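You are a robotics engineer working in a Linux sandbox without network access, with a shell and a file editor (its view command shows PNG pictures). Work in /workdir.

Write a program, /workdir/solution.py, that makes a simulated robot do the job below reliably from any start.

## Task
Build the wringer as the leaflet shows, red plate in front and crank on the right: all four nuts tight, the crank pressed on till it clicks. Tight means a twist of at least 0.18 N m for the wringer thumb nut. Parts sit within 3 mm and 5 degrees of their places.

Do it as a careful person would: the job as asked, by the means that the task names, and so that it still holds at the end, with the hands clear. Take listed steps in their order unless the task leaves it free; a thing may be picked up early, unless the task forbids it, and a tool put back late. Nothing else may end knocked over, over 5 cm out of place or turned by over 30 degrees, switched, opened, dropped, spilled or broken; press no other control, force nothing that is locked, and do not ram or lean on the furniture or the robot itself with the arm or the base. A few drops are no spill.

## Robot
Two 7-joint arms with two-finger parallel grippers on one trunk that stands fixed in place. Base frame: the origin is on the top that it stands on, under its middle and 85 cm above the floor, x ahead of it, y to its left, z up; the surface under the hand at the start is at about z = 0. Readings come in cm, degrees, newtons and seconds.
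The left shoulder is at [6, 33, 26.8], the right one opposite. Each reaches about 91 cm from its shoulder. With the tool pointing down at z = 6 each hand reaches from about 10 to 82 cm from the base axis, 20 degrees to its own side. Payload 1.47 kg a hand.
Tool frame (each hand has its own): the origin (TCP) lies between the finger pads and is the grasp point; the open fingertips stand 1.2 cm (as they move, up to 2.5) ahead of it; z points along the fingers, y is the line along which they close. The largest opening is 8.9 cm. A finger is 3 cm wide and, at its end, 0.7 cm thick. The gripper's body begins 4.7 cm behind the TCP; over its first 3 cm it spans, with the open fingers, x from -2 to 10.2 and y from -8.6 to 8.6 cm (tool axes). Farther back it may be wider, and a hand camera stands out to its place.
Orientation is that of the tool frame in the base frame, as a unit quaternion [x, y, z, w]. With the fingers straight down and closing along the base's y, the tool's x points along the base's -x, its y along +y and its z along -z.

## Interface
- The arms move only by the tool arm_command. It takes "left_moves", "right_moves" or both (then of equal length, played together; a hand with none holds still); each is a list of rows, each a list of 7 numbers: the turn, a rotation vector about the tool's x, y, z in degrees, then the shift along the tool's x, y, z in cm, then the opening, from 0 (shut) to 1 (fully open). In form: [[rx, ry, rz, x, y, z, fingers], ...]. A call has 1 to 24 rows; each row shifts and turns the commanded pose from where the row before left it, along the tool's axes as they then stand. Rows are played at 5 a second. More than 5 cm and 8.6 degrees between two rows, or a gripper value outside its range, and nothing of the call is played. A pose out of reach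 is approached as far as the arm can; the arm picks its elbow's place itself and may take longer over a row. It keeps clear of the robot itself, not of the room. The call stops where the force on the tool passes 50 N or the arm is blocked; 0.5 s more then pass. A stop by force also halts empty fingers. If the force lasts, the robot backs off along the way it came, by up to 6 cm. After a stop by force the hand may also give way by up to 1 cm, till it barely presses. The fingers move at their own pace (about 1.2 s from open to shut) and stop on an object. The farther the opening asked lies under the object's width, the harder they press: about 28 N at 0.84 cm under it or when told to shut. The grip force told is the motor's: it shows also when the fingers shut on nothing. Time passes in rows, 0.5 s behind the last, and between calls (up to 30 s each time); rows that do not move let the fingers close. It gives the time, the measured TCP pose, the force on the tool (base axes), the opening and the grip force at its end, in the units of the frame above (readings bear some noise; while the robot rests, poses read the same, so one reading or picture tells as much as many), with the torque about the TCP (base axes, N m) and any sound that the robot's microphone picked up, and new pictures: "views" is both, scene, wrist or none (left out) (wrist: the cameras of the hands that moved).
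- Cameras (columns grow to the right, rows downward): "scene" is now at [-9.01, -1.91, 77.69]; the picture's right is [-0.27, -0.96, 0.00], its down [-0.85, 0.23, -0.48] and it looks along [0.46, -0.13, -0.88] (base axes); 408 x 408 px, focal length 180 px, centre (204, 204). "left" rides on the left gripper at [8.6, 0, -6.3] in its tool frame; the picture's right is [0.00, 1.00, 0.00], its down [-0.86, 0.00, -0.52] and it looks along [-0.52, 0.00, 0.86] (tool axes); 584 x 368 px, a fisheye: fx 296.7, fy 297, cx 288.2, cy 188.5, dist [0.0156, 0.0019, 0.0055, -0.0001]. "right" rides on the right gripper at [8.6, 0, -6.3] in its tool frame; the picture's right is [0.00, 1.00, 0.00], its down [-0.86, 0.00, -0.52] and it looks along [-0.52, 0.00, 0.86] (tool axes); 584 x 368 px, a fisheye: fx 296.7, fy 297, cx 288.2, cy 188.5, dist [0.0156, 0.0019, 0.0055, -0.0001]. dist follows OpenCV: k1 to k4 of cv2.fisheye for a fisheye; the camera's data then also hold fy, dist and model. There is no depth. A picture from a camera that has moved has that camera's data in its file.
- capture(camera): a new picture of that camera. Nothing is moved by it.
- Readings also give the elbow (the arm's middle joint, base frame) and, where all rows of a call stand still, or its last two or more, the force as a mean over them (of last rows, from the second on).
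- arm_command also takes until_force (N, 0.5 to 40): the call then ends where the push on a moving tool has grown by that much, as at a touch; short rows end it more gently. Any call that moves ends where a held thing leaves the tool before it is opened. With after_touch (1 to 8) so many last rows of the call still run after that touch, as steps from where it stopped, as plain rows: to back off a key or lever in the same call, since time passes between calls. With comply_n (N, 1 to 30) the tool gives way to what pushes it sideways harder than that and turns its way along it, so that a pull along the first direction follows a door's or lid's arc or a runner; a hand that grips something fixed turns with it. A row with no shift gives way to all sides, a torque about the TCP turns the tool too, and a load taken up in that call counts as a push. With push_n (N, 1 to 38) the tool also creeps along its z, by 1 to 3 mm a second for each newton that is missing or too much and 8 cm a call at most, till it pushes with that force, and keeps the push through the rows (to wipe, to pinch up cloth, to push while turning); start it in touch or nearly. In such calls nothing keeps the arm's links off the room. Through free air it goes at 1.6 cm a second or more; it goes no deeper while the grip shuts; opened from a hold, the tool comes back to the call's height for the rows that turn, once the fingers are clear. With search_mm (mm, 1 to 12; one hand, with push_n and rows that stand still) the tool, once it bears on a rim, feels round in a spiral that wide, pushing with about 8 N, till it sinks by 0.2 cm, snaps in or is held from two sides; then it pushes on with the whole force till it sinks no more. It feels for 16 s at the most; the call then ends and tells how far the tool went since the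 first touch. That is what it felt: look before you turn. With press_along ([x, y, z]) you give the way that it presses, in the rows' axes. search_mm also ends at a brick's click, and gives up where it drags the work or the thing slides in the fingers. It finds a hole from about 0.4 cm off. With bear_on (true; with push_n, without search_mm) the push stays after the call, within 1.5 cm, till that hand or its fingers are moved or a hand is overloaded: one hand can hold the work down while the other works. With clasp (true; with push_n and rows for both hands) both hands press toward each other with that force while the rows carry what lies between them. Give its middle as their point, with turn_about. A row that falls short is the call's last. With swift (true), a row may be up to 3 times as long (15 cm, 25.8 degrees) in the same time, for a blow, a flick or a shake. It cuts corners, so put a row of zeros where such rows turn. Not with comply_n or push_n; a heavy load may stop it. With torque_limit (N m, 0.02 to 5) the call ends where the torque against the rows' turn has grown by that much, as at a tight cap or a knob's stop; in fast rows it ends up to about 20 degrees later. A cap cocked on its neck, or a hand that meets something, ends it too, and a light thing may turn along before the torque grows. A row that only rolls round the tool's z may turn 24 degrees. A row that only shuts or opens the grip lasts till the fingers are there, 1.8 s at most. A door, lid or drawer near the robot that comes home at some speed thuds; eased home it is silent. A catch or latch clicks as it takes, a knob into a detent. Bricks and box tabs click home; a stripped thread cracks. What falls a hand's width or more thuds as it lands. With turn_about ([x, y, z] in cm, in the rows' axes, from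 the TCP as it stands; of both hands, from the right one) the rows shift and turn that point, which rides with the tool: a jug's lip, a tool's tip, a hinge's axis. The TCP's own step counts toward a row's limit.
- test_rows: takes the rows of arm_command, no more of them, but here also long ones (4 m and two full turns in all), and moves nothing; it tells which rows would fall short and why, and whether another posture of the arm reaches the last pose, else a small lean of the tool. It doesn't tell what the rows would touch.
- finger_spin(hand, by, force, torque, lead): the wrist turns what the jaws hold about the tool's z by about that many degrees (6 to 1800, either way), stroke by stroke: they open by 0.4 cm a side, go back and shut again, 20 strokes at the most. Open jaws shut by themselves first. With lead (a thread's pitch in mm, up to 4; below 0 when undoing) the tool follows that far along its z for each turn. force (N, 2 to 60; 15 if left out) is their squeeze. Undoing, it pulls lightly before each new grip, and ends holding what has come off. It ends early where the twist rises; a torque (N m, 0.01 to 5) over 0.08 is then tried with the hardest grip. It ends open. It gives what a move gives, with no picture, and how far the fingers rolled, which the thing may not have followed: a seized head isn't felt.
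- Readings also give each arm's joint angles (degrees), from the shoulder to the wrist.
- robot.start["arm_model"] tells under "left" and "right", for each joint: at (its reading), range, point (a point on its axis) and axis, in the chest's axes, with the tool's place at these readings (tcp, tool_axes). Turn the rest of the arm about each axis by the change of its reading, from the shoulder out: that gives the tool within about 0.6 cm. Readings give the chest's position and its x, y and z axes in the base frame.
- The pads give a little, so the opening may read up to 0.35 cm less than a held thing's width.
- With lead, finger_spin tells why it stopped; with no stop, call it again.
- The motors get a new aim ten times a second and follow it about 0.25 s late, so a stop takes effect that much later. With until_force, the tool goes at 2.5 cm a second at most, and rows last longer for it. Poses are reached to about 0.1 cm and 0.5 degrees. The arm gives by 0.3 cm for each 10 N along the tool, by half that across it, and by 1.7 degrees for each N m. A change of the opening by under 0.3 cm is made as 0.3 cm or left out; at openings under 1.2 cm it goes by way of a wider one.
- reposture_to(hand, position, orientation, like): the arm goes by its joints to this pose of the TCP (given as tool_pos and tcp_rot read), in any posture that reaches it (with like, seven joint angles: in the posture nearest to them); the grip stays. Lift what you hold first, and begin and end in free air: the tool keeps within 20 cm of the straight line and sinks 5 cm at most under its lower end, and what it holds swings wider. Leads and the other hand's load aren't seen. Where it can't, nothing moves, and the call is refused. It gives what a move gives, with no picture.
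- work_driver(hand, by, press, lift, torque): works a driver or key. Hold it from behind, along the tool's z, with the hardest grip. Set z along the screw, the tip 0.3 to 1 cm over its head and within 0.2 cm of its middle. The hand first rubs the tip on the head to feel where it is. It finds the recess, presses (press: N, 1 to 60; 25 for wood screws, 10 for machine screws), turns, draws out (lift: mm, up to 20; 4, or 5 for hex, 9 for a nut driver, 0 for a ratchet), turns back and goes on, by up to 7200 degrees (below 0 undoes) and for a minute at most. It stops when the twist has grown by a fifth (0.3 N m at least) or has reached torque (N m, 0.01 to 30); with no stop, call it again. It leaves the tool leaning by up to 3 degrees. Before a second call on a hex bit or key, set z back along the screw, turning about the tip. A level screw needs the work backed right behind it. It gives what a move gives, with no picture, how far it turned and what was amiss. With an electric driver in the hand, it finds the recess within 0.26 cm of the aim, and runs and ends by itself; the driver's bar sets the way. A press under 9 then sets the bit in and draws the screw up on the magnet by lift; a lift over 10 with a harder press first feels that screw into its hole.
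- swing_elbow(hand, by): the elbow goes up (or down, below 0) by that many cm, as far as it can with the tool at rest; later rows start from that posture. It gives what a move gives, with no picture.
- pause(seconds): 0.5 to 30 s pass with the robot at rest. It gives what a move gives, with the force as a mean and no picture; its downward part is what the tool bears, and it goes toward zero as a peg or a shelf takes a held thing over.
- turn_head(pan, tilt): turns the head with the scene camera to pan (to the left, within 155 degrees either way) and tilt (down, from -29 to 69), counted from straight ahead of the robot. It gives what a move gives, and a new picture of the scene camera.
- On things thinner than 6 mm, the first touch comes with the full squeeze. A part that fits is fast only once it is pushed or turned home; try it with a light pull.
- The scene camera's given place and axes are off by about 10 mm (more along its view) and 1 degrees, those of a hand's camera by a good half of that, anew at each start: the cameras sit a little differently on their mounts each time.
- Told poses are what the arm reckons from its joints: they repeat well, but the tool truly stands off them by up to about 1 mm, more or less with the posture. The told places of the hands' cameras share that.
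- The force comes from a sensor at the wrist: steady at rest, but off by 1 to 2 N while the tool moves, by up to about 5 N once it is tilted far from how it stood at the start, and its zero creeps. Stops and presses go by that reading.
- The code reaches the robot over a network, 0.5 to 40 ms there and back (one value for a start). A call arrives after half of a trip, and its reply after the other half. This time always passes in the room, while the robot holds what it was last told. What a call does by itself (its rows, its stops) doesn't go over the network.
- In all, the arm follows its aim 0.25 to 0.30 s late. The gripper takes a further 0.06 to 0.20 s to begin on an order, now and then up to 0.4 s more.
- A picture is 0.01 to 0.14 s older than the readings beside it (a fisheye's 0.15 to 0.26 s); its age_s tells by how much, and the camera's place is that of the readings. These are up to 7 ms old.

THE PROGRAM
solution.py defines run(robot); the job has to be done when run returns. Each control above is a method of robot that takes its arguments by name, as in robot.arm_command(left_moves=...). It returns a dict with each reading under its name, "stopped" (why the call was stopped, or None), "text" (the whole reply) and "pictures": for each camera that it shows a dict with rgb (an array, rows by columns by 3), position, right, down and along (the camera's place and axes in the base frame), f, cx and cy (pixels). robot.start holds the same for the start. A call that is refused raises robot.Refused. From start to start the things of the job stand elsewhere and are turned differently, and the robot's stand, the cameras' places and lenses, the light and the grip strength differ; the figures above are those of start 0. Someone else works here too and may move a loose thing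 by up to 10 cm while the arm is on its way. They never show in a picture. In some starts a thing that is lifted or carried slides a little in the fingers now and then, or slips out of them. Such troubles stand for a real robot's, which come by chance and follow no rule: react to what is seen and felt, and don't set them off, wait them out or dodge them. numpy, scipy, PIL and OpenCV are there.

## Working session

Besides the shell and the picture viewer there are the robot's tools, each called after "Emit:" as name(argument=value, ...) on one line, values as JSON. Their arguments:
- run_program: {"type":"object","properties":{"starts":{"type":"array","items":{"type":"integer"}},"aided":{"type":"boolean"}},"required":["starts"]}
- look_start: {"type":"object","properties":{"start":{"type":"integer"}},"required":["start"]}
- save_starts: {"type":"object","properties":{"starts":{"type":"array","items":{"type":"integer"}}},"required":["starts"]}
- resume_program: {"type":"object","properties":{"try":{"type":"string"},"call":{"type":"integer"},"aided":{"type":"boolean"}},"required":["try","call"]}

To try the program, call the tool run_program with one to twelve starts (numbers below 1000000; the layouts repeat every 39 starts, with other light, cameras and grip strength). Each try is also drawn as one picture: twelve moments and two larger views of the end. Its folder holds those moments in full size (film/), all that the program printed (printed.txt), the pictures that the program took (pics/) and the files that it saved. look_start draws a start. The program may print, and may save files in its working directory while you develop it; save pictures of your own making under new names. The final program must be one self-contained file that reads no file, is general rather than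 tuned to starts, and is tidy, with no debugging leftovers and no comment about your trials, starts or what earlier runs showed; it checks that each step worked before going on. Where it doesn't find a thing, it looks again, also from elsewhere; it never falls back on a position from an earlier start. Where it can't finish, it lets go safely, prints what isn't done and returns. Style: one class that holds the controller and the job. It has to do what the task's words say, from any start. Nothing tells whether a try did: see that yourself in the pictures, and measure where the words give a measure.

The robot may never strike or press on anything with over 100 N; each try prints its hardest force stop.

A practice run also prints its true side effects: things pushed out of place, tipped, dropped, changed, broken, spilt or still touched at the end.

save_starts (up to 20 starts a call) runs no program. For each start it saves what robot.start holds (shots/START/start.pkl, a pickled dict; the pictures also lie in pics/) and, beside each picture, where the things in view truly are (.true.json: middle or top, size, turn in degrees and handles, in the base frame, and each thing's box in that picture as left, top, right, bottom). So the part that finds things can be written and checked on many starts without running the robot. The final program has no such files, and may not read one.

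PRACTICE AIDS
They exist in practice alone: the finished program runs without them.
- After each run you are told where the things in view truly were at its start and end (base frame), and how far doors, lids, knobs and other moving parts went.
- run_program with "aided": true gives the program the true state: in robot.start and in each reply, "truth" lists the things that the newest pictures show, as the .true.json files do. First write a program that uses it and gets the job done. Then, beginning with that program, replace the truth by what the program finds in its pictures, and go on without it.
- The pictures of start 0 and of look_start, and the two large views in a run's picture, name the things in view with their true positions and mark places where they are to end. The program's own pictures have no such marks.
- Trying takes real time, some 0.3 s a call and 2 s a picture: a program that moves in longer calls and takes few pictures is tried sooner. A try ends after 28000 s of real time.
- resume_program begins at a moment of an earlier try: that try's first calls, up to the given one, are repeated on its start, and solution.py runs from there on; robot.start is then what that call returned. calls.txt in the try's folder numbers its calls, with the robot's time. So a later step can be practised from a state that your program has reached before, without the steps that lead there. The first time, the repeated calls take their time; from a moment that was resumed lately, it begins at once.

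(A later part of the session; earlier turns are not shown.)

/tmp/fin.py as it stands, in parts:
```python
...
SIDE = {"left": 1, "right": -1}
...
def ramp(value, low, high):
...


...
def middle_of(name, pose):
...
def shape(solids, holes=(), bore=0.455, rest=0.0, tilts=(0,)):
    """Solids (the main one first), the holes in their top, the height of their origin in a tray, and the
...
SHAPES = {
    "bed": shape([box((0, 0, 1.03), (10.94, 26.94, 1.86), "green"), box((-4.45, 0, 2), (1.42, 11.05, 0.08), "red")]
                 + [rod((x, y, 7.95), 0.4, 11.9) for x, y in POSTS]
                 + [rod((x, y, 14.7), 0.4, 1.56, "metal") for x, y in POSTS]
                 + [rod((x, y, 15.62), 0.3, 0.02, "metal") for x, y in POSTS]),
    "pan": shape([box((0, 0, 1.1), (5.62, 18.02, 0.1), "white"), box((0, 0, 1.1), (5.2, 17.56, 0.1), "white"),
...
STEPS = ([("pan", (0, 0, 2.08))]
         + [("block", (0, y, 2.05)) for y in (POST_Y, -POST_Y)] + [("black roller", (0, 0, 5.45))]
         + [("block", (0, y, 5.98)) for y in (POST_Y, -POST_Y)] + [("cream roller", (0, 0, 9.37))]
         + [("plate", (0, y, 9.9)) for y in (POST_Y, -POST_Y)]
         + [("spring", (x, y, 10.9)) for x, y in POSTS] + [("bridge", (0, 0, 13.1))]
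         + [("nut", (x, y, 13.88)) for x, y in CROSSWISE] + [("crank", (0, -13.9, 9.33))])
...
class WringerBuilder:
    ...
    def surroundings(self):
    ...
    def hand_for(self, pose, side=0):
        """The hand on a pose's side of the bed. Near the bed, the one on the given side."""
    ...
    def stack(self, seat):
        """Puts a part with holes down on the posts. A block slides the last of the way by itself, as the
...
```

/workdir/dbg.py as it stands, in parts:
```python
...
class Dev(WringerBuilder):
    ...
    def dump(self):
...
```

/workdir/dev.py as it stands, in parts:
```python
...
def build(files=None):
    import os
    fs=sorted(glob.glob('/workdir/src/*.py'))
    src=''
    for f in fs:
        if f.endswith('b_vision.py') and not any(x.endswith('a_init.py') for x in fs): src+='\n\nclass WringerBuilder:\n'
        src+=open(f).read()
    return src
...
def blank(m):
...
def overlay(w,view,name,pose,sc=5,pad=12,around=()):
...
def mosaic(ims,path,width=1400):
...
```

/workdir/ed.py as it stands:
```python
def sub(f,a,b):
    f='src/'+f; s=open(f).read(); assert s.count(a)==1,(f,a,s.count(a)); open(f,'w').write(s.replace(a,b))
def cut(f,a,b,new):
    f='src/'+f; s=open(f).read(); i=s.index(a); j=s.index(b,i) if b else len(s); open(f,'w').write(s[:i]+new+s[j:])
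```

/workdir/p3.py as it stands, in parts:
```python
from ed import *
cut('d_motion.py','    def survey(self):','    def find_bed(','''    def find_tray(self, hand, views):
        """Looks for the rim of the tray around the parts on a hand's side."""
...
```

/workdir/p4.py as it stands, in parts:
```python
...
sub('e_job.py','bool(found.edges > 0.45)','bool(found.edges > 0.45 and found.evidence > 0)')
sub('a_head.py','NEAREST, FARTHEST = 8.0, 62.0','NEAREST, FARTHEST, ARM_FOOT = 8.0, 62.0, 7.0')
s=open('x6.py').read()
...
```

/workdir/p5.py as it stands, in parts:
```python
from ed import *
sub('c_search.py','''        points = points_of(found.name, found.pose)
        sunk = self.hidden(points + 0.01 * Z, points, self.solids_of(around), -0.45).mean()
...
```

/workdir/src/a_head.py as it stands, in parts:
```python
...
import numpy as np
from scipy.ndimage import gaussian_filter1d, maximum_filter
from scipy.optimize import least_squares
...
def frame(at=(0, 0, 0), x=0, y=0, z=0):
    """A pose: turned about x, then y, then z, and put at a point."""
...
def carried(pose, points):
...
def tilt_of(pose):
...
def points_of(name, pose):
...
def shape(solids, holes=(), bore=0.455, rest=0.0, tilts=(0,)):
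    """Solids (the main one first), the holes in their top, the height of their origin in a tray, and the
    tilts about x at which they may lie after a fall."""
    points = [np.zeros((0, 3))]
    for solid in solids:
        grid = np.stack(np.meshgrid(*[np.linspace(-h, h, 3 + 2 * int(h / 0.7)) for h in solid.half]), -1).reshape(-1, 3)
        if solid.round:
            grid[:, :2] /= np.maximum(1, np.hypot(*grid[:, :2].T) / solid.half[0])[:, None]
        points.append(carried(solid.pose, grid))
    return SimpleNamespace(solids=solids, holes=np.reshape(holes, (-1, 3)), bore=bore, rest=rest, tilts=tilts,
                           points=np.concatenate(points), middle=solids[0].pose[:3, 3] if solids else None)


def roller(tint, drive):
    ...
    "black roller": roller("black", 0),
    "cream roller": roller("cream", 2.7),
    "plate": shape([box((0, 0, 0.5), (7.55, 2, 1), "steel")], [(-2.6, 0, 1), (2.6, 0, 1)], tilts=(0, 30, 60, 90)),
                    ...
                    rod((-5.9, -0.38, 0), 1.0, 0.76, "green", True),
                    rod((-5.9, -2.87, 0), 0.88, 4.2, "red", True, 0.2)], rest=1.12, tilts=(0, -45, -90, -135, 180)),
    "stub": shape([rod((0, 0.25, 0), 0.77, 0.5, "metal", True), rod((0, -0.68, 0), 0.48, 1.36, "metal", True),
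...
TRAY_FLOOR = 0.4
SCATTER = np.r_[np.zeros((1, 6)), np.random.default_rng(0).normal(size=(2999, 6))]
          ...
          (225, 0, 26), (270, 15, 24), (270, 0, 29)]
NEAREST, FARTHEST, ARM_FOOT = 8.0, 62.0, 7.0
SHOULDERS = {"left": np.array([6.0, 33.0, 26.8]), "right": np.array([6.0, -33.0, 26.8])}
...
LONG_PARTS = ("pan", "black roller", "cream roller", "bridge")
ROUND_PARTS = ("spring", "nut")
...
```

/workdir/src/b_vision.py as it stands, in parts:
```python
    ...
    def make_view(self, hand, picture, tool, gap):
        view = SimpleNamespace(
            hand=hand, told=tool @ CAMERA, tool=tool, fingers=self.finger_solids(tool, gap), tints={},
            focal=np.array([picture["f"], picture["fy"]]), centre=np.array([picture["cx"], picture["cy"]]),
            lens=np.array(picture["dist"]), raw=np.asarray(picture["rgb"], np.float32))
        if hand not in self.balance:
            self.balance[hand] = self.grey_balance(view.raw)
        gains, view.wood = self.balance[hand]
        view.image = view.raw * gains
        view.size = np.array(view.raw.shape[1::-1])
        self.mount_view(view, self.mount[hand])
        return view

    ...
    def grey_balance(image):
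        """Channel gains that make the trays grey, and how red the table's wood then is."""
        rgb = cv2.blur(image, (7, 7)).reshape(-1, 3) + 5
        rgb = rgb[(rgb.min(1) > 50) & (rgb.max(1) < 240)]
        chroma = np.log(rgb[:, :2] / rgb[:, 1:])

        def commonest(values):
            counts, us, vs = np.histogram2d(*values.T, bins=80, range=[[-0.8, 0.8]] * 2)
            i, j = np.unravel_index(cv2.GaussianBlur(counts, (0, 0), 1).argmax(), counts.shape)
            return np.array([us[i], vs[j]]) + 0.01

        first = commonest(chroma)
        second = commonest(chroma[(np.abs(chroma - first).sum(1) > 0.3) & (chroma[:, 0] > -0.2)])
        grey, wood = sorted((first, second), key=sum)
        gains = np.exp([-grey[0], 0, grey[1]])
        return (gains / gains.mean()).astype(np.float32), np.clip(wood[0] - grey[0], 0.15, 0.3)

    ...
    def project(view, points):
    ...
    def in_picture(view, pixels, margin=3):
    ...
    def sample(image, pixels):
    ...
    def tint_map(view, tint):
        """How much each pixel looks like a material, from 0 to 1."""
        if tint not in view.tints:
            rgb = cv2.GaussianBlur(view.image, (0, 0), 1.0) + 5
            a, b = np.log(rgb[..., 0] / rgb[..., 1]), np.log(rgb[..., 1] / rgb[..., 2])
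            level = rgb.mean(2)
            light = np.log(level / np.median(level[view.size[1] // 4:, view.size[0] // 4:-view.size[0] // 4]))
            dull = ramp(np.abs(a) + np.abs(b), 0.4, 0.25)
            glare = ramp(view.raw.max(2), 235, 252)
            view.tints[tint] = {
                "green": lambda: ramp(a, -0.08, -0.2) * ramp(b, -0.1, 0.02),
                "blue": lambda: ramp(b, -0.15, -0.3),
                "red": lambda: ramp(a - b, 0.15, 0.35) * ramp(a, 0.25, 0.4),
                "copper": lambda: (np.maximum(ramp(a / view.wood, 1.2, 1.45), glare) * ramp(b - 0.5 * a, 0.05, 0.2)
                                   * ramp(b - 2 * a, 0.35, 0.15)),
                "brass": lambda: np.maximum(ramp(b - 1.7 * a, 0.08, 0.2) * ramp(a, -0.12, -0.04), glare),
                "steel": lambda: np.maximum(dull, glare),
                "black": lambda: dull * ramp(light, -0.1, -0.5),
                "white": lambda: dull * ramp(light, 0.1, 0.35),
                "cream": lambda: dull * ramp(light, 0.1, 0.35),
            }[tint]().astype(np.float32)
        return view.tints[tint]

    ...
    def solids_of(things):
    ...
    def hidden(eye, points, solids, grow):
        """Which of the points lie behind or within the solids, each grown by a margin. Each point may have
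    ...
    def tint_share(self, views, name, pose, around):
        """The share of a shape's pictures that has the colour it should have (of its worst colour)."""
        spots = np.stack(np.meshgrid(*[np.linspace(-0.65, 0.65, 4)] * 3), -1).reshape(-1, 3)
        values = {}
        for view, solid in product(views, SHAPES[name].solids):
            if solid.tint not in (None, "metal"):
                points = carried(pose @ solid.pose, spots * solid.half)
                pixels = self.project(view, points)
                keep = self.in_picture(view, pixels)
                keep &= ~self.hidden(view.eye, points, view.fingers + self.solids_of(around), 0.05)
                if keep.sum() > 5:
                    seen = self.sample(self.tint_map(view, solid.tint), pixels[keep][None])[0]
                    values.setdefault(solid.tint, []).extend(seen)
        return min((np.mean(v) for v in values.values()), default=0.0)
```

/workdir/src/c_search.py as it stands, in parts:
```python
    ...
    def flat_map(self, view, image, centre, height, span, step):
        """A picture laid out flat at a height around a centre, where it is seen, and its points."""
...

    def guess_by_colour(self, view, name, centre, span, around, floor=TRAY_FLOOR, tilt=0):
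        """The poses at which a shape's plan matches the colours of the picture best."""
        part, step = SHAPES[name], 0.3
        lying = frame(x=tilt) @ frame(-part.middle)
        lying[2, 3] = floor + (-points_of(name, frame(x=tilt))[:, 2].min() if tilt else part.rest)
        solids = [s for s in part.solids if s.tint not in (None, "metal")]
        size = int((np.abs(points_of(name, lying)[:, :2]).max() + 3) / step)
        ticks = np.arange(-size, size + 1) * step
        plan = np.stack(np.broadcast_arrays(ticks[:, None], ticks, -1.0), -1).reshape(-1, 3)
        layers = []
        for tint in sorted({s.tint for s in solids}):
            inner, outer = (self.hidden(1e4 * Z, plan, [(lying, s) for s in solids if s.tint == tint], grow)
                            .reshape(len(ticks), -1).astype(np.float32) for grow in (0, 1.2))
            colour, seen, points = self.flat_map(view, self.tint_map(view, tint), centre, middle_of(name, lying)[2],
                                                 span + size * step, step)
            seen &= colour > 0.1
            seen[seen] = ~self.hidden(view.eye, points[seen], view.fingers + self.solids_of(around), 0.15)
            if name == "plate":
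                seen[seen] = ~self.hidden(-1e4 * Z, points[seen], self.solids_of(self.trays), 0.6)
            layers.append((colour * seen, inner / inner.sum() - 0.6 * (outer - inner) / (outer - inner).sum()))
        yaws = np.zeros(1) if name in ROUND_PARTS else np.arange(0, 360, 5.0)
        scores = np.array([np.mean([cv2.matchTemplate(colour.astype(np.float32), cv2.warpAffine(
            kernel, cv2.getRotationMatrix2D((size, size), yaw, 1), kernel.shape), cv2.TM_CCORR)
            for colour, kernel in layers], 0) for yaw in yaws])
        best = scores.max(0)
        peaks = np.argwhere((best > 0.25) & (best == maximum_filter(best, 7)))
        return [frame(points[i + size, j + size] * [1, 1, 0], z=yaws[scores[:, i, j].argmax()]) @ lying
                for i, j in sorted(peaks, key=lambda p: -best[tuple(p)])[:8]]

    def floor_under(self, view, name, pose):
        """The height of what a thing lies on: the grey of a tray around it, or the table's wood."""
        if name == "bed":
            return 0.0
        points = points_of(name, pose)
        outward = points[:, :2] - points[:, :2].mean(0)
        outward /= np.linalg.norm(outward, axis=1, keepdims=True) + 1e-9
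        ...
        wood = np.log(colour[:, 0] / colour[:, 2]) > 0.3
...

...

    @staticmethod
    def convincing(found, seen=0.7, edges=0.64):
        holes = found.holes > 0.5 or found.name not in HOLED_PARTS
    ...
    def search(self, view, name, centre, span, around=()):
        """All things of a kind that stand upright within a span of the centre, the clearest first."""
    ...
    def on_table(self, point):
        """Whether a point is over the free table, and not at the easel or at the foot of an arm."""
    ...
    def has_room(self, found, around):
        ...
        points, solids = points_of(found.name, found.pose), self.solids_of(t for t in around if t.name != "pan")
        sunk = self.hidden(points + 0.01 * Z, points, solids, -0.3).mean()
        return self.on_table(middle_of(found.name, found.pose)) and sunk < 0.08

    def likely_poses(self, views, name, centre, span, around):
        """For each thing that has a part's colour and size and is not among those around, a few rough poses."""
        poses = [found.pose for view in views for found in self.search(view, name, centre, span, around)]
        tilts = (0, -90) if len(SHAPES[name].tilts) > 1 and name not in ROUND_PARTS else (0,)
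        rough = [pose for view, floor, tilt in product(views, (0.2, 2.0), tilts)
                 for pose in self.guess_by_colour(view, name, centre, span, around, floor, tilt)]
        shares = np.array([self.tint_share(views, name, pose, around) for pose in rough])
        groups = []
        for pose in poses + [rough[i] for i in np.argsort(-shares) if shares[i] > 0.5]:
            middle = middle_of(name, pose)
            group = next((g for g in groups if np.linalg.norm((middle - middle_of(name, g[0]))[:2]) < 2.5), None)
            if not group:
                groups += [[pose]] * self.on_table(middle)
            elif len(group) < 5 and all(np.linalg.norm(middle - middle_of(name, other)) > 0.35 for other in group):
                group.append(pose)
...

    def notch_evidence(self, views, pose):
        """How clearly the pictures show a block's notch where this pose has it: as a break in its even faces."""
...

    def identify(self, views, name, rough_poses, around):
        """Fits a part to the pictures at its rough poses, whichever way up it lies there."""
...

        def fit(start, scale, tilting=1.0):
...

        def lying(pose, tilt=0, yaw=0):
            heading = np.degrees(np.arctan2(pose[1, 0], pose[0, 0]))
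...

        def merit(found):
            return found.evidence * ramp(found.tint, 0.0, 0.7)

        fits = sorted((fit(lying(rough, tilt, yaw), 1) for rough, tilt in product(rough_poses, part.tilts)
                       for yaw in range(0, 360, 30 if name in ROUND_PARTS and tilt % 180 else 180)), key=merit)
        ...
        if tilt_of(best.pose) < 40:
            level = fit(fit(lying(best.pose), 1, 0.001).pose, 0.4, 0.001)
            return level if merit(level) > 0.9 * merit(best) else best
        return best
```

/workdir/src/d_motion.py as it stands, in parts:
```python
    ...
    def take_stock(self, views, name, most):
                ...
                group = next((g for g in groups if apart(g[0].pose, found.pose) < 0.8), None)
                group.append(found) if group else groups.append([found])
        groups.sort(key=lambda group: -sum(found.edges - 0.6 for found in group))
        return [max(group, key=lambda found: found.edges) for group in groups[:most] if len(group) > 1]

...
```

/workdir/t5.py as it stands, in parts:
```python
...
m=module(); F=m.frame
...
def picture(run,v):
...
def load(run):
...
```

```bash
cd /workdir; cp -r src src_old5; python - <<'E'
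from ed import *
# memory
sub('b_vision.py','raw=np.asarray(picture["rgb"], np.float32))','raw=np.asarray(picture["rgb"], np.uint8))')
sub('b_vision.py','rgb = cv2.blur(image, (7, 7)).reshape(-1, 3) + 5','rgb = cv2.blur(np.float32(image), (7, 7)).reshape(-1, 3) + 5')
sub('b_vision.py','glare = ramp(view.raw.max(2), 235, 252)','glare = ramp(np.float32(view.raw.max(2)), 235, 252)')
sub('b_vision.py','''            }[tint]().astype(np.float32)
        return view.tints[tint]''','''            }[tint]().astype(np.float16)
        return np.float32(view.tints[tint])''')
sub('d_motion.py','''                group.append(found) if group else groups.append([found])
''','''                group.append(found) if group else groups.append([found])
            view.tints.clear()
''')
sub('d_motion.py','key=lambda found: found.edges) for group in groups[:most]','key=lambda found: found.edges * found.seen) for group in groups[:most]')
E
cat > t30.py <<'E'
# prototype: rough poses in space by colour
from t5 import *
from types import SimpleNamespace as NS
from scipy.ndimage import map_coordinates, gaussian_filter
from scipy.spatial.transform import Rotation
X,Y,Z=np.eye(3)
def colour_field(self, views, tint, points, around):
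    field = np.ones(len(points))
    solids = self.solids_of(around)
    alike = [(p, s) for p, s in solids if s.tint == tint or {s.tint, tint} == {'white', 'cream'}]
    votes = []
    for view in views:
        pixels = self.project(view, points)
        colour = self.sample(self.tint_map(view, tint), pixels)
        votes.append(np.where(self.in_picture(view, pixels), colour, 0.5))
    keep = np.sort(votes, 0)[1] > 0.2
    field = np.zeros(keep.shape); field[keep] = 1
    for view, vote in zip(views, votes):
        p = points[keep]
        doubt = self.hidden(view.eye, p, view.fingers + solids, 0.1) | self.hidden(view.eye, 3 * p - 2 * view.eye, alike, 0.1)
        field[keep] *= np.where(doubt, 0.5, vote[keep])
    return field
def guess_in_space(self, views, name, centre, span, around, dbg=False):
    part, step, rng = m.SHAPES[name], 0.5, np.random.default_rng(0)
    reach = span + np.abs(part.points - part.middle).max()
    ticks = np.arange(-reach, reach, step)
    grid = np.stack(np.meshgrid(centre[0] + ticks, centre[1] + ticks, np.arange(0, 17, step), indexing='ij'), -1)
    corner = grid[0, 0, 0]
    layers = []
    for tint in sorted({s.tint for s in part.solids} - {None, 'metal'}):
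        field = colour_field(self, views, tint, grid.reshape(len(ticks), -1, 3), around).reshape(grid.shape[:3])
        solids = [(np.eye(4), s) for s in part.solids if s.tint == tint]
        cloud = rng.uniform(part.points.min(0) - 1.5, part.points.max(0) + 1.5, (20000, 3))
        inner, outer = (self.hidden(cloud + 0.01 * Z, cloud, solids, g) for g in (0.1, 1.5))
        near = self.hidden(cloud + 0.01 * Z, cloud, solids, 0.6)
        layers.append((gaussian_filter(field, 0.7), cloud[inner][:60] - part.middle, cloud[outer & ~near][:60] - part.middle))
    def score(trials):
        turns = Rotation.from_euler('yxz', trials[:, 3:], degrees=True).as_matrix(); total = 0
        for field, inner, outer in layers:
            for pts, worth in ((inner, 1), (outer, -1)):
                at = (pts @ turns.transpose(0, 2, 1) + trials[:, None, :3] - corner) / step
                total = total + worth * map_coordinates(field, np.moveaxis(at, -1, 0), order=1).mean(1)
        return total / len(layers)
    weight = sum(f for f, _, _ in layers) ** 2 * (np.abs(grid[..., :2] - centre[:2]).max(-1) < span) + 1e-9
    at = rng.choice(grid.reshape(-1, 3), 6000, p=(weight / weight.sum()).ravel())
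    long = name in m.LONG_PARTS
    trials = np.c_[at, rng.uniform(-1, 1, (6000, 3)) * ([20, 45, 180] if long else [30, 180, 180])]
    trials = trials[np.argsort(-score(trials))[:60]]
    for scale in np.geomspace(1, 0.1, 12):
        tries = trials[:, None] + scale * rng.normal(size=(30, 6)) * (np.arange(30) > 0)[:, None] * ([1, 1, 1, 10, 8, 8] if long else [.6, .6, .6, 15, 25, 20])
        sc = score(tries.reshape(-1, 6)).reshape(len(trials), -1)
        trials = tries[np.arange(len(trials)), sc.argmax(1)]
    sc = sc.max(1); out = []
    for i in np.argsort(-sc):
        t = trials[i]; pose = F(t[:3], z=t[5]) @ F(x=t[4]) @ F(y=t[3]) @ F(-part.middle)
        if all(np.linalg.norm(t[:3] - o[1][:3]) > 1.5 for o in out): out.append((sc[i], t, pose))
    return out[:5]
def setup(run,k):
    w,vs,L=load(run); st=pickle.load(open(f'runs/{run}/state_{k}.pkl','rb'))
    for a in ('bed','loose','trays','built'): setattr(w,a,st[a])
    return w,vs,L,st
if __name__=='__main__':
  ims=[]
  for run,k,name,v in (('023_start67','drop13','bridge',151),('023_start69','drop6','cream roller',62),('023_start68','drop18','crank',200)):
    w,vs,L,st=setup(run,k); views=vs[v:v+3]; t0=time.time()
    out=guess_in_space(w,views,name,m.middle_of(name,st['last_seen']),20,w.surroundings()); print(run,time.time()-t0)
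    for s,t,p in out: print('  ',round(s,2),t.round(1))
    ims+=[overlay(w,x,name,out[0][2],1,14) for x in views]
  mosaic(ims,'v/a.png',1300)
E
python t30.py
```

```text
023_start67 8.234355449676514
   0.58 [ 35.1   3.9   8.1   2.3  35.  155.6]
   0.53 [ 38.8  10.8   2.2 -49.8 -33.9 -33.7]
   0.51 [ 33.6   1.2   9.7  39.8  31.2 150.2]
   0.48 [ 33.3  -0.8  11.2  41.8  33.7 156.9]
   0.47 [ 37.2   9.5   3.7  40.9 -37.9 -24.5]
023_start69 13.355954647064209
   0.62 [  37.5  -25.9    7.7  -16.3  -31.4 -132.1]
   0.62 [ 38.7 -26.7   7.   -3.6  31.6  49.7]
   0.59 [ 39.7 -27.6   6.1 -12.5  30.4  52. ]
   0.58 [  36.5  -25.     8.7  -10.6  -31.8 -130.2]
   0.5 [  35.4  -24.2    9.8   -5.6  -36.7 -129.7]
023_start68 7.075125455856323
   0.47 [  17.2  -42.8    1.6   -8.   162.6 -121.6]
   0.33 [ 17.2 -41.8   2.7  20.1  78.3 184.5]
   0.11 [ 19.7 -37.6   2.8 -26.1  40.6  85.3]
   0.11 [  18.5  -40.4    2.8   26.9 -166.1   51.7]
   0.08 [ 19.3 -48.9  15.7  -2.4  13.2 108.2]
```

View /workdir/v/a.png

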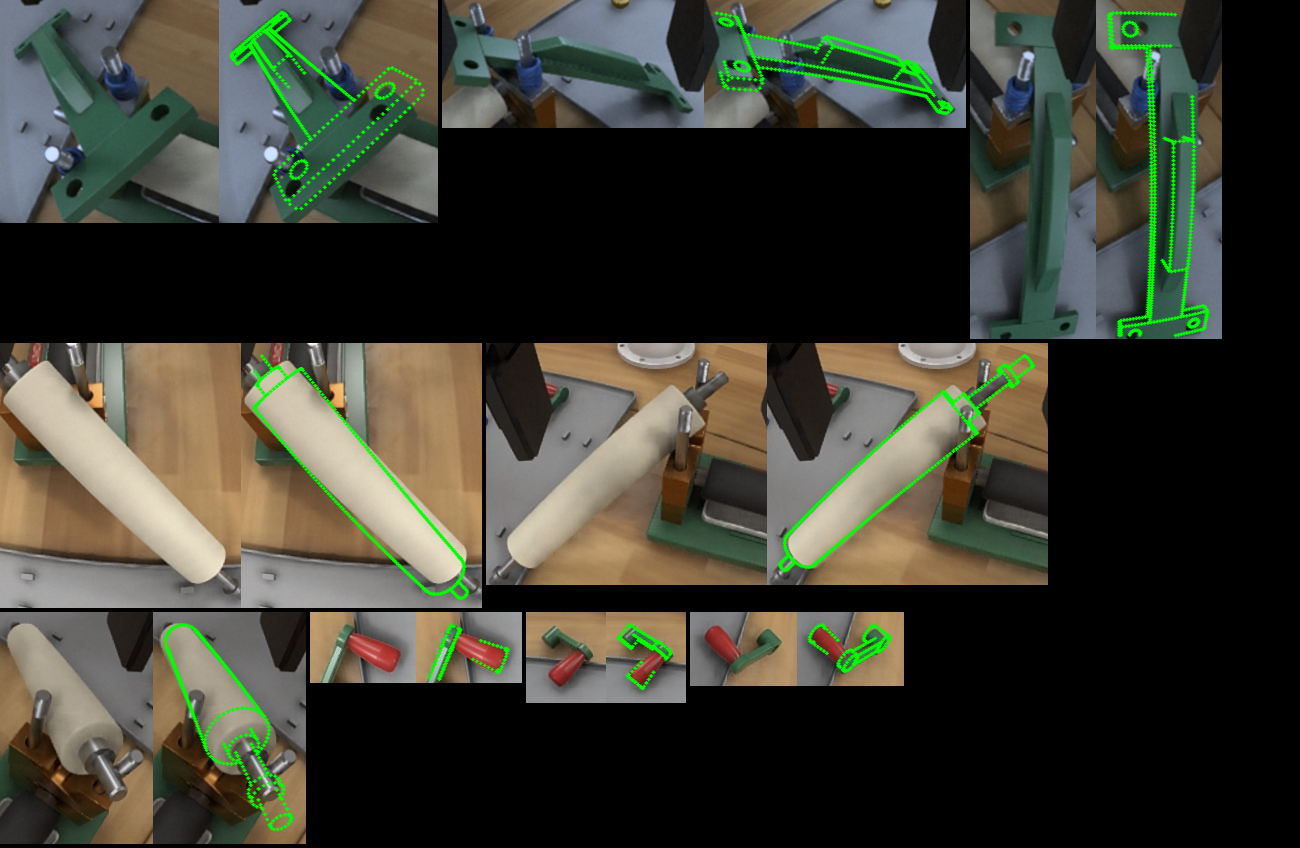

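```bash
cd /workdir; cat > t31.py <<'E'
# builds the offline hunt set: first look after a drop + the sighting that led to a good grip
from t5 import *
import re,os
from types import SimpleNamespace as NS
os.makedirs('hs',exist_ok=True); n=0
for run in sorted(os.path.basename(p) for p in glob.glob('runs/02[123]_*')):
    if not os.path.exists(f'runs/{run}/views.pkl') or os.path.getsize(f'runs/{run}/views.pkl')>500e6: continue
    w,vs,L=load(run); lines=open(f'runs/{run}/log.txt').read().split('\n'); k=0; first=None
    if not os.path.exists(f'runs/{run}/state_0.pkl'): continue
    for j,l in enumerate(lines):
        g=re.match(r'== (\d+)',l)
        if g: k=int(g.group(1))
        g=re.match(r' \[\d+\|v(\d+)\] sighted',l)
        if g and j+1<len(lines) and ' grip ' in lines[j+1]:
            i=int(g.group(1)); nxt=[x for x in lines[j+2:j+7] if 'gripped' in x or 'Trying' in x or 'dragged' in x]
            if i>=len(L) or not nxt or 'Trying' in nxt[0]: continue
            what,name,pose,_=[f for f in L[i]['fits'] if f[0]=='sighted'][-1]
            f=f'runs/{run}/state_{k}.pkl'
            st=pickle.load(open(f if os.path.exists(f) else f'runs/{run}/state_0.pkl','rb'))
            side=np.sign(m.STEPS[k][1][1]); loose=list(st['loose']); w.bed=NS(name='bed',pose=L[i]['bed'])
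            listed=[t for t in loose if t.name==name]
            if run.startswith('022'): loose=[t for t in loose if t.name!=name]
            elif listed:
                t=max(listed,key=lambda t:100*side*m.SIDE[w.hand_for(t.pose)]-t.pose[0,3]); loose=[x for x in loose if x is not t]
            trays=st.get('trays') or (pickle.load(open(f'runs/{run}/trays.pkl','rb')) if os.path.exists(f'runs/{run}/trays.pkl') else [])
            case=dict(run=run,i=i,name=name,pose=pose,bed=w.bed,loose=loose,trays=trays,built=st['built'],balance=w.balance,mount=w.mount,
                      views=[dict(L[q],pic=picture(run,L[q]),fits=None) for q in (i-2,i-1,i)],edges=float(re.search(r' e(\d\.\d+)',l).group(1)))
            pickle.dump(case,open(f'hs/{name[:5]}_{run}_{i}.pkl','wb')); n+=1
    del w,vs,L
print(n)
E
python t31.py; ls hs | cut -c1-5 | sort | uniq -c | tr '\n' ' '
```

```text
286
     11 black      67 block       3 bridg      23 crank      13 cream      58 nut_0      36 pan_0      31 plate      44 sprin 
```

```bash
cd /workdir; python - <<'E'
from ed import *
sub('a_head.py','from scipy.ndimage import gaussian_filter1d, maximum_filter','from scipy.ndimage import gaussian_filter, gaussian_filter1d, map_coordinates, maximum_filter')
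s=open('src/a_head.py').read().replace('"white"','"pale"').replace('roller("cream", 2.7)','roller("pale", 2.7)'); open('src/a_head.py','w').write(s)
sub('a_head.py',', rest=1.12, tilts=(0, -45, -90, -135, 180)),',', rest=1.12),')
sub('b_vision.py','''                "white": lambda: dull * ramp(light, 0.1, 0.35),
                "cream": lambda: dull * ramp(light, 0.1, 0.35),
''','''                "pale": lambda: dull * ramp(light, 0.1, 0.35),
''')
cut('c_search.py','    def guess_by_colour','    def floor_under','''    def guess_by_colour(self, view, name, centre, span, around):
        """The poses at which the plan of an upright shape matches the colours of the picture best."""
        part, step = SHAPES[name], 0.3
        lying = frame(-part.middle * [1, 1, 0] + (TRAY_FLOOR + part.rest) * Z)
        size = int((np.abs(points_of(name, lying)[:, :2]).max() + 3) / step)
        ticks = np.arange(-size, size + 1) * step
        plan = np.stack(np.broadcast_arrays(ticks[:, None], ticks, -1.0), -1).reshape(-1, 3)
        layers = []
        for tint, solids in part.colours.items():
            inner, outer = (self.hidden(1e4 * Z, plan, [(lying, solid) for solid in solids], grow)
                            .reshape(len(ticks), -1).astype(np.float32) for grow in (0, 1.2))
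            colour, seen, points = self.flat_map(view, self.tint_map(view, tint), centre, middle_of(name, lying)[2],
                                                 span + size * step, step)
            seen &= colour > 0.1
            seen[seen] = ~self.hidden(view.eye, points[seen], view.fingers + self.solids_of(around), 0.15)
            layers.append((colour * seen, inner / inner.sum() - 0.6 * (outer - inner) / (outer - inner).sum()))
        yaws = np.zeros(1) if name in ROUND_PARTS else np.arange(0, 360, 5.0)
        scores = np.array([np.mean([cv2.matchTemplate(colour.astype(np.float32), cv2.warpAffine(
            kernel, cv2.getRotationMatrix2D((size, size), yaw, 1), kernel.shape), cv2.TM_CCORR)
            for colour, kernel in layers], 0) for yaw in yaws])
        best = scores.max(0)
        peaks = np.argwhere((best > 0.25) & (best == maximum_filter(best, 7)))
        return [frame(points[i + size, j + size] * [1, 1, 0], z=yaws[scores[:, i, j].argmax()]) @ lying
                for i, j in sorted(peaks, key=lambda p: -best[tuple(p)])[:8]]

    def colour_field(self, views, tint, points, around):
        """How well points in space agree with a colour in all the pictures. A picture gives half a vote
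        where it doesn't show a point, or shows it in front of something else of that colour."""
        solids, votes = self.solids_of(around), []
        alike = [(pose, solid) for pose, solid in solids if solid.tint == tint]
        for view in views:
            pixels = self.project(view, points)
            votes.append(np.where(self.in_picture(view, pixels), self.sample(self.tint_map(view, tint), pixels), 0.5))
        likely = np.sum(votes, 0) > 0.6
        for view, vote in zip(views, votes):
            doubt = self.hidden(view.eye, points[likely], view.fingers + solids, 0.1)
            doubt |= self.hidden(view.eye, 3 * points[likely] - 2 * view.eye, alike, 0.1)
            vote[likely] = np.where(doubt, 0.5, vote[likely])
        return np.prod(votes, 0) * likely

    def guess_in_space(self, views, name, centre, span, around):
        """Rough poses, at any height and slope, at which a part fills its colours in all the pictures."""
        part, step, random = SHAPES[name], 0.5, np.random.default_rng(0)
        reach = span + np.abs(part.points - part.middle).max()
        ticks = np.arange(-reach, reach, step)
        grid = np.stack(np.meshgrid(centre[0] + ticks, centre[1] + ticks, np.arange(0, 18, step), indexing="ij"), -1)
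        cloud = random.uniform(part.points.min(0) - 1.5, part.points.max(0) + 1.5, (20000, 3))
        layers = []
        for tint, solids in part.colours.items():
            field = self.colour_field(views, tint, grid.reshape(len(ticks), -1, 3), around).reshape(grid.shape[:3])
            inner, near, outer = (self.within(cloud, [(frame(), s) for s in solids], grow) for grow in (0.1, 0.6, 1.5))
            layers.append((gaussian_filter(field, 0.7), np.r_[cloud[inner][:50], cloud[outer & ~near][:50]]))

        def score(trials):
            turns, total = Rotation.from_euler("yxz", trials[:, 3:], degrees=True).as_matrix(), 0
            for field, probes in layers:
                cells = ((probes - part.middle) @ turns.swapaxes(1, 2) + trials[:, None, :3] - grid[0, 0, 0]) / step
                total += map_coordinates(field, cells.T, order=1).T @ np.repeat([0.02, -0.02], 50)
            return total / len(layers)

        odds = sum(field for field, _ in layers) ** 3 * (np.abs(grid[..., :2] - centre[:2]).max(-1) < span) + 1e-9
        places = random.choice(grid.reshape(-1, 3), 6000, p=(odds / odds.sum()).ravel())
        angles = (20, 45, 180) if name in LONG_PARTS else (40, 180, 180)
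        trials = np.c_[places, random.uniform(-1, 1, places.shape) * angles]
        trials = trials[np.argsort(-score(trials))[:50]]
        for scale in np.geomspace(1, 0.1, 12):
            steps = scale * SCATTER[np.r_[0, random.integers(len(SCATTER), size=29)]] * [0.8, 0.8, 0.8, 12, 12, 12]
            trials = trials + steps[score((trials[:, None] + steps).reshape(-1, 6)).reshape(50, -1).argmax(1)]
        scores = score(trials)
        return [frame(trial[:3], x=trial[4], z=trial[5]) @ frame(y=trial[3]) @ frame(-part.middle)
                for trial in trials[np.argsort(-scores)[:(scores > 0.1).sum()]]]

''')
cut('c_search.py','    def likely_poses','    def notch_evidence','''    def likely_poses(self, views, name, centre, span, around):
        """For each thing that has a part's colour and size and is not among those around, a few rough poses."""
        upright = [found.pose for view in views for found in self.search(view, name, centre, span, around)]
        groups = []
        for pose in upright + self.guess_in_space(views, name, centre, span, around):
            middle = middle_of(name, pose)
            group = next((g for g in groups if np.linalg.norm((middle - middle_of(name, g[0]))[:2]) < 2.5), None)
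            if not group:
                groups += [[pose]] * self.on_table(middle)
            elif len(group) < 5 and all(np.abs(points_of(name, pose - other)).max() > 0.6 for other in group):
                group.append(pose)
        return groups

''')
cut('c_search.py','        def lying(pose','        def merit(found)','''        def turned(pose, **angles):
            about = frame(middle_of(name, pose)) if name in ROUND_PARTS else pose @ frame(part.middle)
            return about @ frame(**angles) @ frame(-part.middle)

''')
sub('c_search.py','fit(lying(rough, tilt, yaw), 1)','fit(turned(rough, x=tilt, z=yaw), 1)')
sub('c_search.py','''            level = fit(fit(lying(best.pose), 1, 0.001).pose, 0.4, 0.001)
''','''            heading = np.degrees(np.arctan2(best.pose[1, 0], best.pose[0, 0]))
            level = frame(middle_of(name, best.pose), z=heading) @ frame(-part.middle)
            level = fit(fit(level, 1, 0.001).pose, 0.4, 0.001)
''')
sub('c_search.py','sunk = self.hidden(points + 0.01 * Z, points, solids, -0.3).mean()','sunk = self.within(points, solids, -0.3).mean()')
sub('b_vision.py','''    @staticmethod
    def outline(''','''    def within(self, points, solids, grow):
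        return self.hidden(points + 0.01 * Z, points, solids, grow)

    @staticmethod
    def outline(''')
sub('a_head.py','''    return SimpleNamespace(solids=solids, holes''','''    colours = {solid.tint: [other for other in solids if other.tint == solid.tint]
               for solid in solids if solid.tint not in (None, "metal")}
    return SimpleNamespace(solids=solids, colours=colours, holes''')
cut('b_vision.py','        values = {}\n',None,'''        shares = []
        for tint, solids in SHAPES[name].colours.items():
            values = []
            for view, solid in product(views, solids):
                points = carried(pose @ solid.pose, spots * solid.half)
                pixels = self.project(view, points)
                keep = self.in_picture(view, pixels)
                keep &= ~self.hidden(view.eye, points, view.fingers + self.solids_of(around), 0.05)
                if keep.sum() > 5:
                    values.extend(self.sample(self.tint_map(view, tint), pixels[keep][None])[0])
            shares += [np.mean(values)] if values else []
        return min(shares, default=0.0)
''')
sub('a_head.py','NEAREST, FARTHEST, ARM_FOOT = 8.0, 62.0, 7.0','NEAREST, FARTHEST, ARM_FOOT = 8.0, 68.0, 7.0')
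E
cat > t32.py <<'E'
# t32.py pattern [part i of n]  offline hunts
from t5 import *
import os
from types import SimpleNamespace as NS
def case(f):
    c=pickle.load(open(f,'rb')); w=blank(m)
    for a in ('bed','loose','trays','built','balance','mount'): setattr(w,a,c[a])
    def mk(v):
        T=F(v['p']);T[:3,:3]=v['R']; return w.make_view(v['h'],v['pic'],T,v['gap'])
    return c,w,[mk(v) for v in c['views']]
def differ(name,a,b):
    ax=1 if name in m.LONG_PARTS else 2
    d=a[:3,ax]@b[:3,ax]; d=abs(d) if name in('plate','spring','pan','black roller','bridge') else d
    return np.linalg.norm(m.middle_of(name,a)-m.middle_of(name,b)),np.degrees(np.arccos(np.clip(d,-1,1)))
if __name__=='__main__':
  fs=sorted(glob.glob(f'hs/{sys.argv[1]}.pkl')); i,n=map(int,sys.argv[2:4]) if len(sys.argv)>2 else (0,1)
  for f in fs[i::n]:
    c,w,views=case(f); name=c['name']; around=w.surroundings(); mid=m.middle_of(name,c['pose']); t0=time.time()
    groups=w.likely_poses(views,name,mid+[5,-6,0],20,around); t1=time.time()
    rank=next((k for k,g in enumerate(groups) if np.linalg.norm((m.middle_of(name,g[0])-mid)[:2])<3),-1)
    place=m.middle_of(name,groups[rank][0]) if rank>=0 else mid; res='none'; ok=False
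    for k,g in enumerate(w.likely_poses(views,name,place,3,around)[:2]):
        x=w.identify(views,name,g,around); d,a=differ(name,x.pose,c['pose'])
        res=f'{k} e{x.edges:.2f}/{c["edges"]:.2f} t{x.tint:.2f} d{d:.2f} a{a:.0f}'
        if x.tint>0.45 and x.edges>(0.5 if x.tint>0.85 else 0.6): ok=d<0.4 and a<12; break
    print('ok ' if ok and 0<=rank<3 else 'BAD',f[3:-4],f'rank {rank}/{len(groups)}',res,f'tilt {m.tilt_of(c["pose"]):.0f} z{mid[2]:.1f} {t1-t0:.0f}+{time.time()-t1:.0f}s',flush=True)
E
python - <<'E'
# drop near-duplicate cases
import glob,pickle,os,numpy as np
seen=[]
for f in sorted(glob.glob('hs/*.pkl')):
    c=pickle.load(open(f,'rb'))
    if any(r==c['run'] and n==c['name'] and np.abs(p-c['pose']).max()<1.5 and abs(p[2,2]-c['pose'][2,2])<0.2 for r,n,p in seen): os.remove(f)
    else: seen.append((c['run'],c['name'],c['pose']))
print(len(seen))
E
export OMP_NUM_THREADS=1 OPENBLAS_NUM_THREADS=1; (timeout 500 python t32.py '*' 0 16 > o1.txt 2>&1 & timeout 500 python t32.py '*' 8 16 > o2.txt 2>&1; wait); sort -k2 o1.txt o2.txt
```

```text
247
ok  black_021_start52_43 rank 0/4 0 e0.84/0.84 t0.96 d0.00 a0 tilt 2 z2.6 11+6s
ok  black_023_start74_122 rank 0/4 0 e0.88/0.88 t0.99 d0.00 a0 tilt 0 z1.9 12+6s
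ok  block_021_start56_43 rank 0/1 0 e0.87/0.86 t0.97 d0.03 a1 tilt 45 z2.1 6+7s
ok  block_021_start57_35 rank 0/1 0 e0.95/0.95 t0.96 d0.00 a0 tilt 0 z2.3 7+8s
ok  block_022_start56_53 rank 0/1 0 e0.78/0.78 t1.00 d0.00 a0 tilt 90 z1.0 4+6s
ok  block_023_start65_51 rank 0/1 0 e0.79/0.79 t0.98 d0.00 a0 tilt 90 z1.1 3+6s
ok  block_023_start68_38 rank 0/1 0 e0.71/0.71 t0.99 d0.00 a0 tilt 64 z1.7 3+6s
ok  block_023_start72_142 rank 0/1 0 e0.92/0.93 t0.98 d0.01 a0 tilt 0 z1.9 4+7s
ok  block_023_start75_49 rank 0/1 0 e0.75/0.75 t0.98 d0.00 a0 tilt 106 z1.8 4+7s
ok  crank_021_start53_183 rank 0/1 0 e0.86/0.86 t0.92 d0.00 a0 tilt 0 z1.5 7+4s
ok  crank_021_start58_142 rank 0/2 0 e0.88/0.88 t0.94 d0.00 a0 tilt 0 z1.4 8+4s
ok  crank_022_start62_36 rank 0/2 0 e0.83/0.84 t0.87 d0.04 a1 tilt 3 z1.2 10+5s
ok  cream_021_start56_103 rank 0/4 0 e0.80/0.80 t0.91 d0.00 a0 tilt 0 z1.9 18+8s
ok  nut_021_start53_168 rank 0/1 0 e0.94/0.93 t0.99 d0.00 a0 tilt 0 z1.4 3+19s
ok  nut_021_start60_151 rank 0/1 0 e0.87/0.87 t0.96 d0.00 a0 tilt 134 z1.6 3+19s
ok  nut_021_start63_121 rank 0/1 0 e0.91/0.91 t0.98 d0.00 a0 tilt 154 z1.4 3+19s
ok  nut_022_start54_37 rank 0/1 0 e0.97/0.99 t1.00 d0.00 a0 tilt 0 z1.0 2+17s
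ok  nut_023_start64_191 rank 0/1 0 e0.84/0.84 t0.97 d0.00 a0 tilt 89 z1.3 3+18s
ok  nut_023_start74_223 rank 0/1 0 e0.83/0.83 t0.98 d0.00 a0 tilt 179 z0.9 2+18s
ok  nut_023_start75_178 rank 0/1 0 e0.95/0.94 t1.00 d0.00 a0 tilt 0 z1.0 3+18s
ok  pan_022_start52_31 rank 0/4 0 e0.85/0.85 t0.99 d0.00 a0 tilt 0 z1.0 7+6s
ok  pan_023_start66_31 rank 0/4 0 e0.78/0.78 t1.00 d0.00 a0 tilt 0 z1.1 10+6s
ok  pan_023_start72_50 rank 0/4 0 e0.89/0.79 t0.96 d0.37 a1 tilt 23 z4.3 9+7s
ok  pan_023_start75_28 rank 0/3 0 e0.84/0.84 t1.00 d0.00 a0 tilt 0 z1.0 10+6s
ok  plate_022_start54_44 rank 0/1 0 e0.98/0.98 t0.92 d0.01 a1 tilt 3 z0.5 10+7s
ok  plate_023_start64_127 rank 0/3 0 e0.94/0.94 t0.87 d0.00 a0 tilt 0 z0.5 10+6s
ok  sprin_021_start53_97 rank 0/1 0 e0.71/0.71 t0.98 d0.00 a0 tilt 90 z1.2 2+10s
ok  sprin_021_start58_98 rank 0/1 0 e0.76/0.76 t0.97 d0.00 a0 tilt 78 z0.7 2+9s
ok  sprin_023_start64_158 rank 0/1 0 e0.73/0.72 t0.99 d0.03 a1 tilt 87 z1.4 2+9s
ok  sprin_023_start67_101 rank 0/1 0 e0.92/0.92 t0.94 d0.00 a0 tilt 0 z1.2 2+9s
ok  sprin_023_start68_145 rank 0/1 0 e0.81/0.81 t0.99 d0.01 a0 tilt 77 z1.0 2+9s
```

```bash
cd /workdir; export OMP_NUM_THREADS=1 OPENBLAS_NUM_THREADS=1; (nohup python t32.py '*' 0 2 > o1.txt 2>&1 &) ; (nohup python t32.py '*' 1 2 > o2.txt 2>&1 &); sleep 5; python - <<'E'
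import glob,re,collections,numpy as np
d=collections.defaultdict(list)
for f in glob.glob('runs/0[12][0-9]_*/log.txt'):
    name=None;w=None
    for l in open(f):
        g=re.match(r'== \d+ ([a-z ]+) \[',l)
        if g: name=g.group(1)
        g=re.search(r'\] grip +\w+ (True|False) ([\d.]+)',l)
        if g: b=g.group(1)=='True'; w=float(g.group(2))
        g=re.search(r'\] gripped +\w+ ([\d.]+)',l)
        if g and name and w and b: d[name].append(float(g.group(1))-w)
for n,v in d.items():
    v=np.sort(v); print(n,len(v),v[:4].round(2),np.median(v).round(2),v[-5:].round(2))
E
```

```text
pan 36 [-1.2  -0.01 -0.01 -0.01] 0.0 [0.01 0.01 0.01 0.02 0.28]
block 109 [-1.2 -1.2 -1.2 -1.2] 0.0 [0.04 0.05 0.05 0.05 0.05]
black roller 27 [-0.04 -0.04 -0.03 -0.03] -0.02 [0.03 0.03 0.03 0.03 0.04]
cream roller 29 [-0.04 -0.03 -0.03 -0.03] -0.02 [0.03 0.03 0.03 0.03 0.06]
plate 47 [-1.2  -1.1  -0.02 -0.02] 0.0 [0.02 0.02 0.02 0.04 0.05]
spring 91 [-0.14 -0.14 -0.14 -0.13] -0.02 [0.   0.01 0.01 0.01 0.01]
bridge 19 [-0.01 -0.01 -0.01  0.  ] 0.01 [0.01 0.01 0.01 0.01 0.02]
nut 78 [-2.6 -2.6 -2.6 -2.6] 0.07 [0.1 0.1 0.1 0.1 0.1]
crank 18 [0.03 0.03 0.03 0.03] 0.03 [0.04 0.04 0.04 0.04 0.04]
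```

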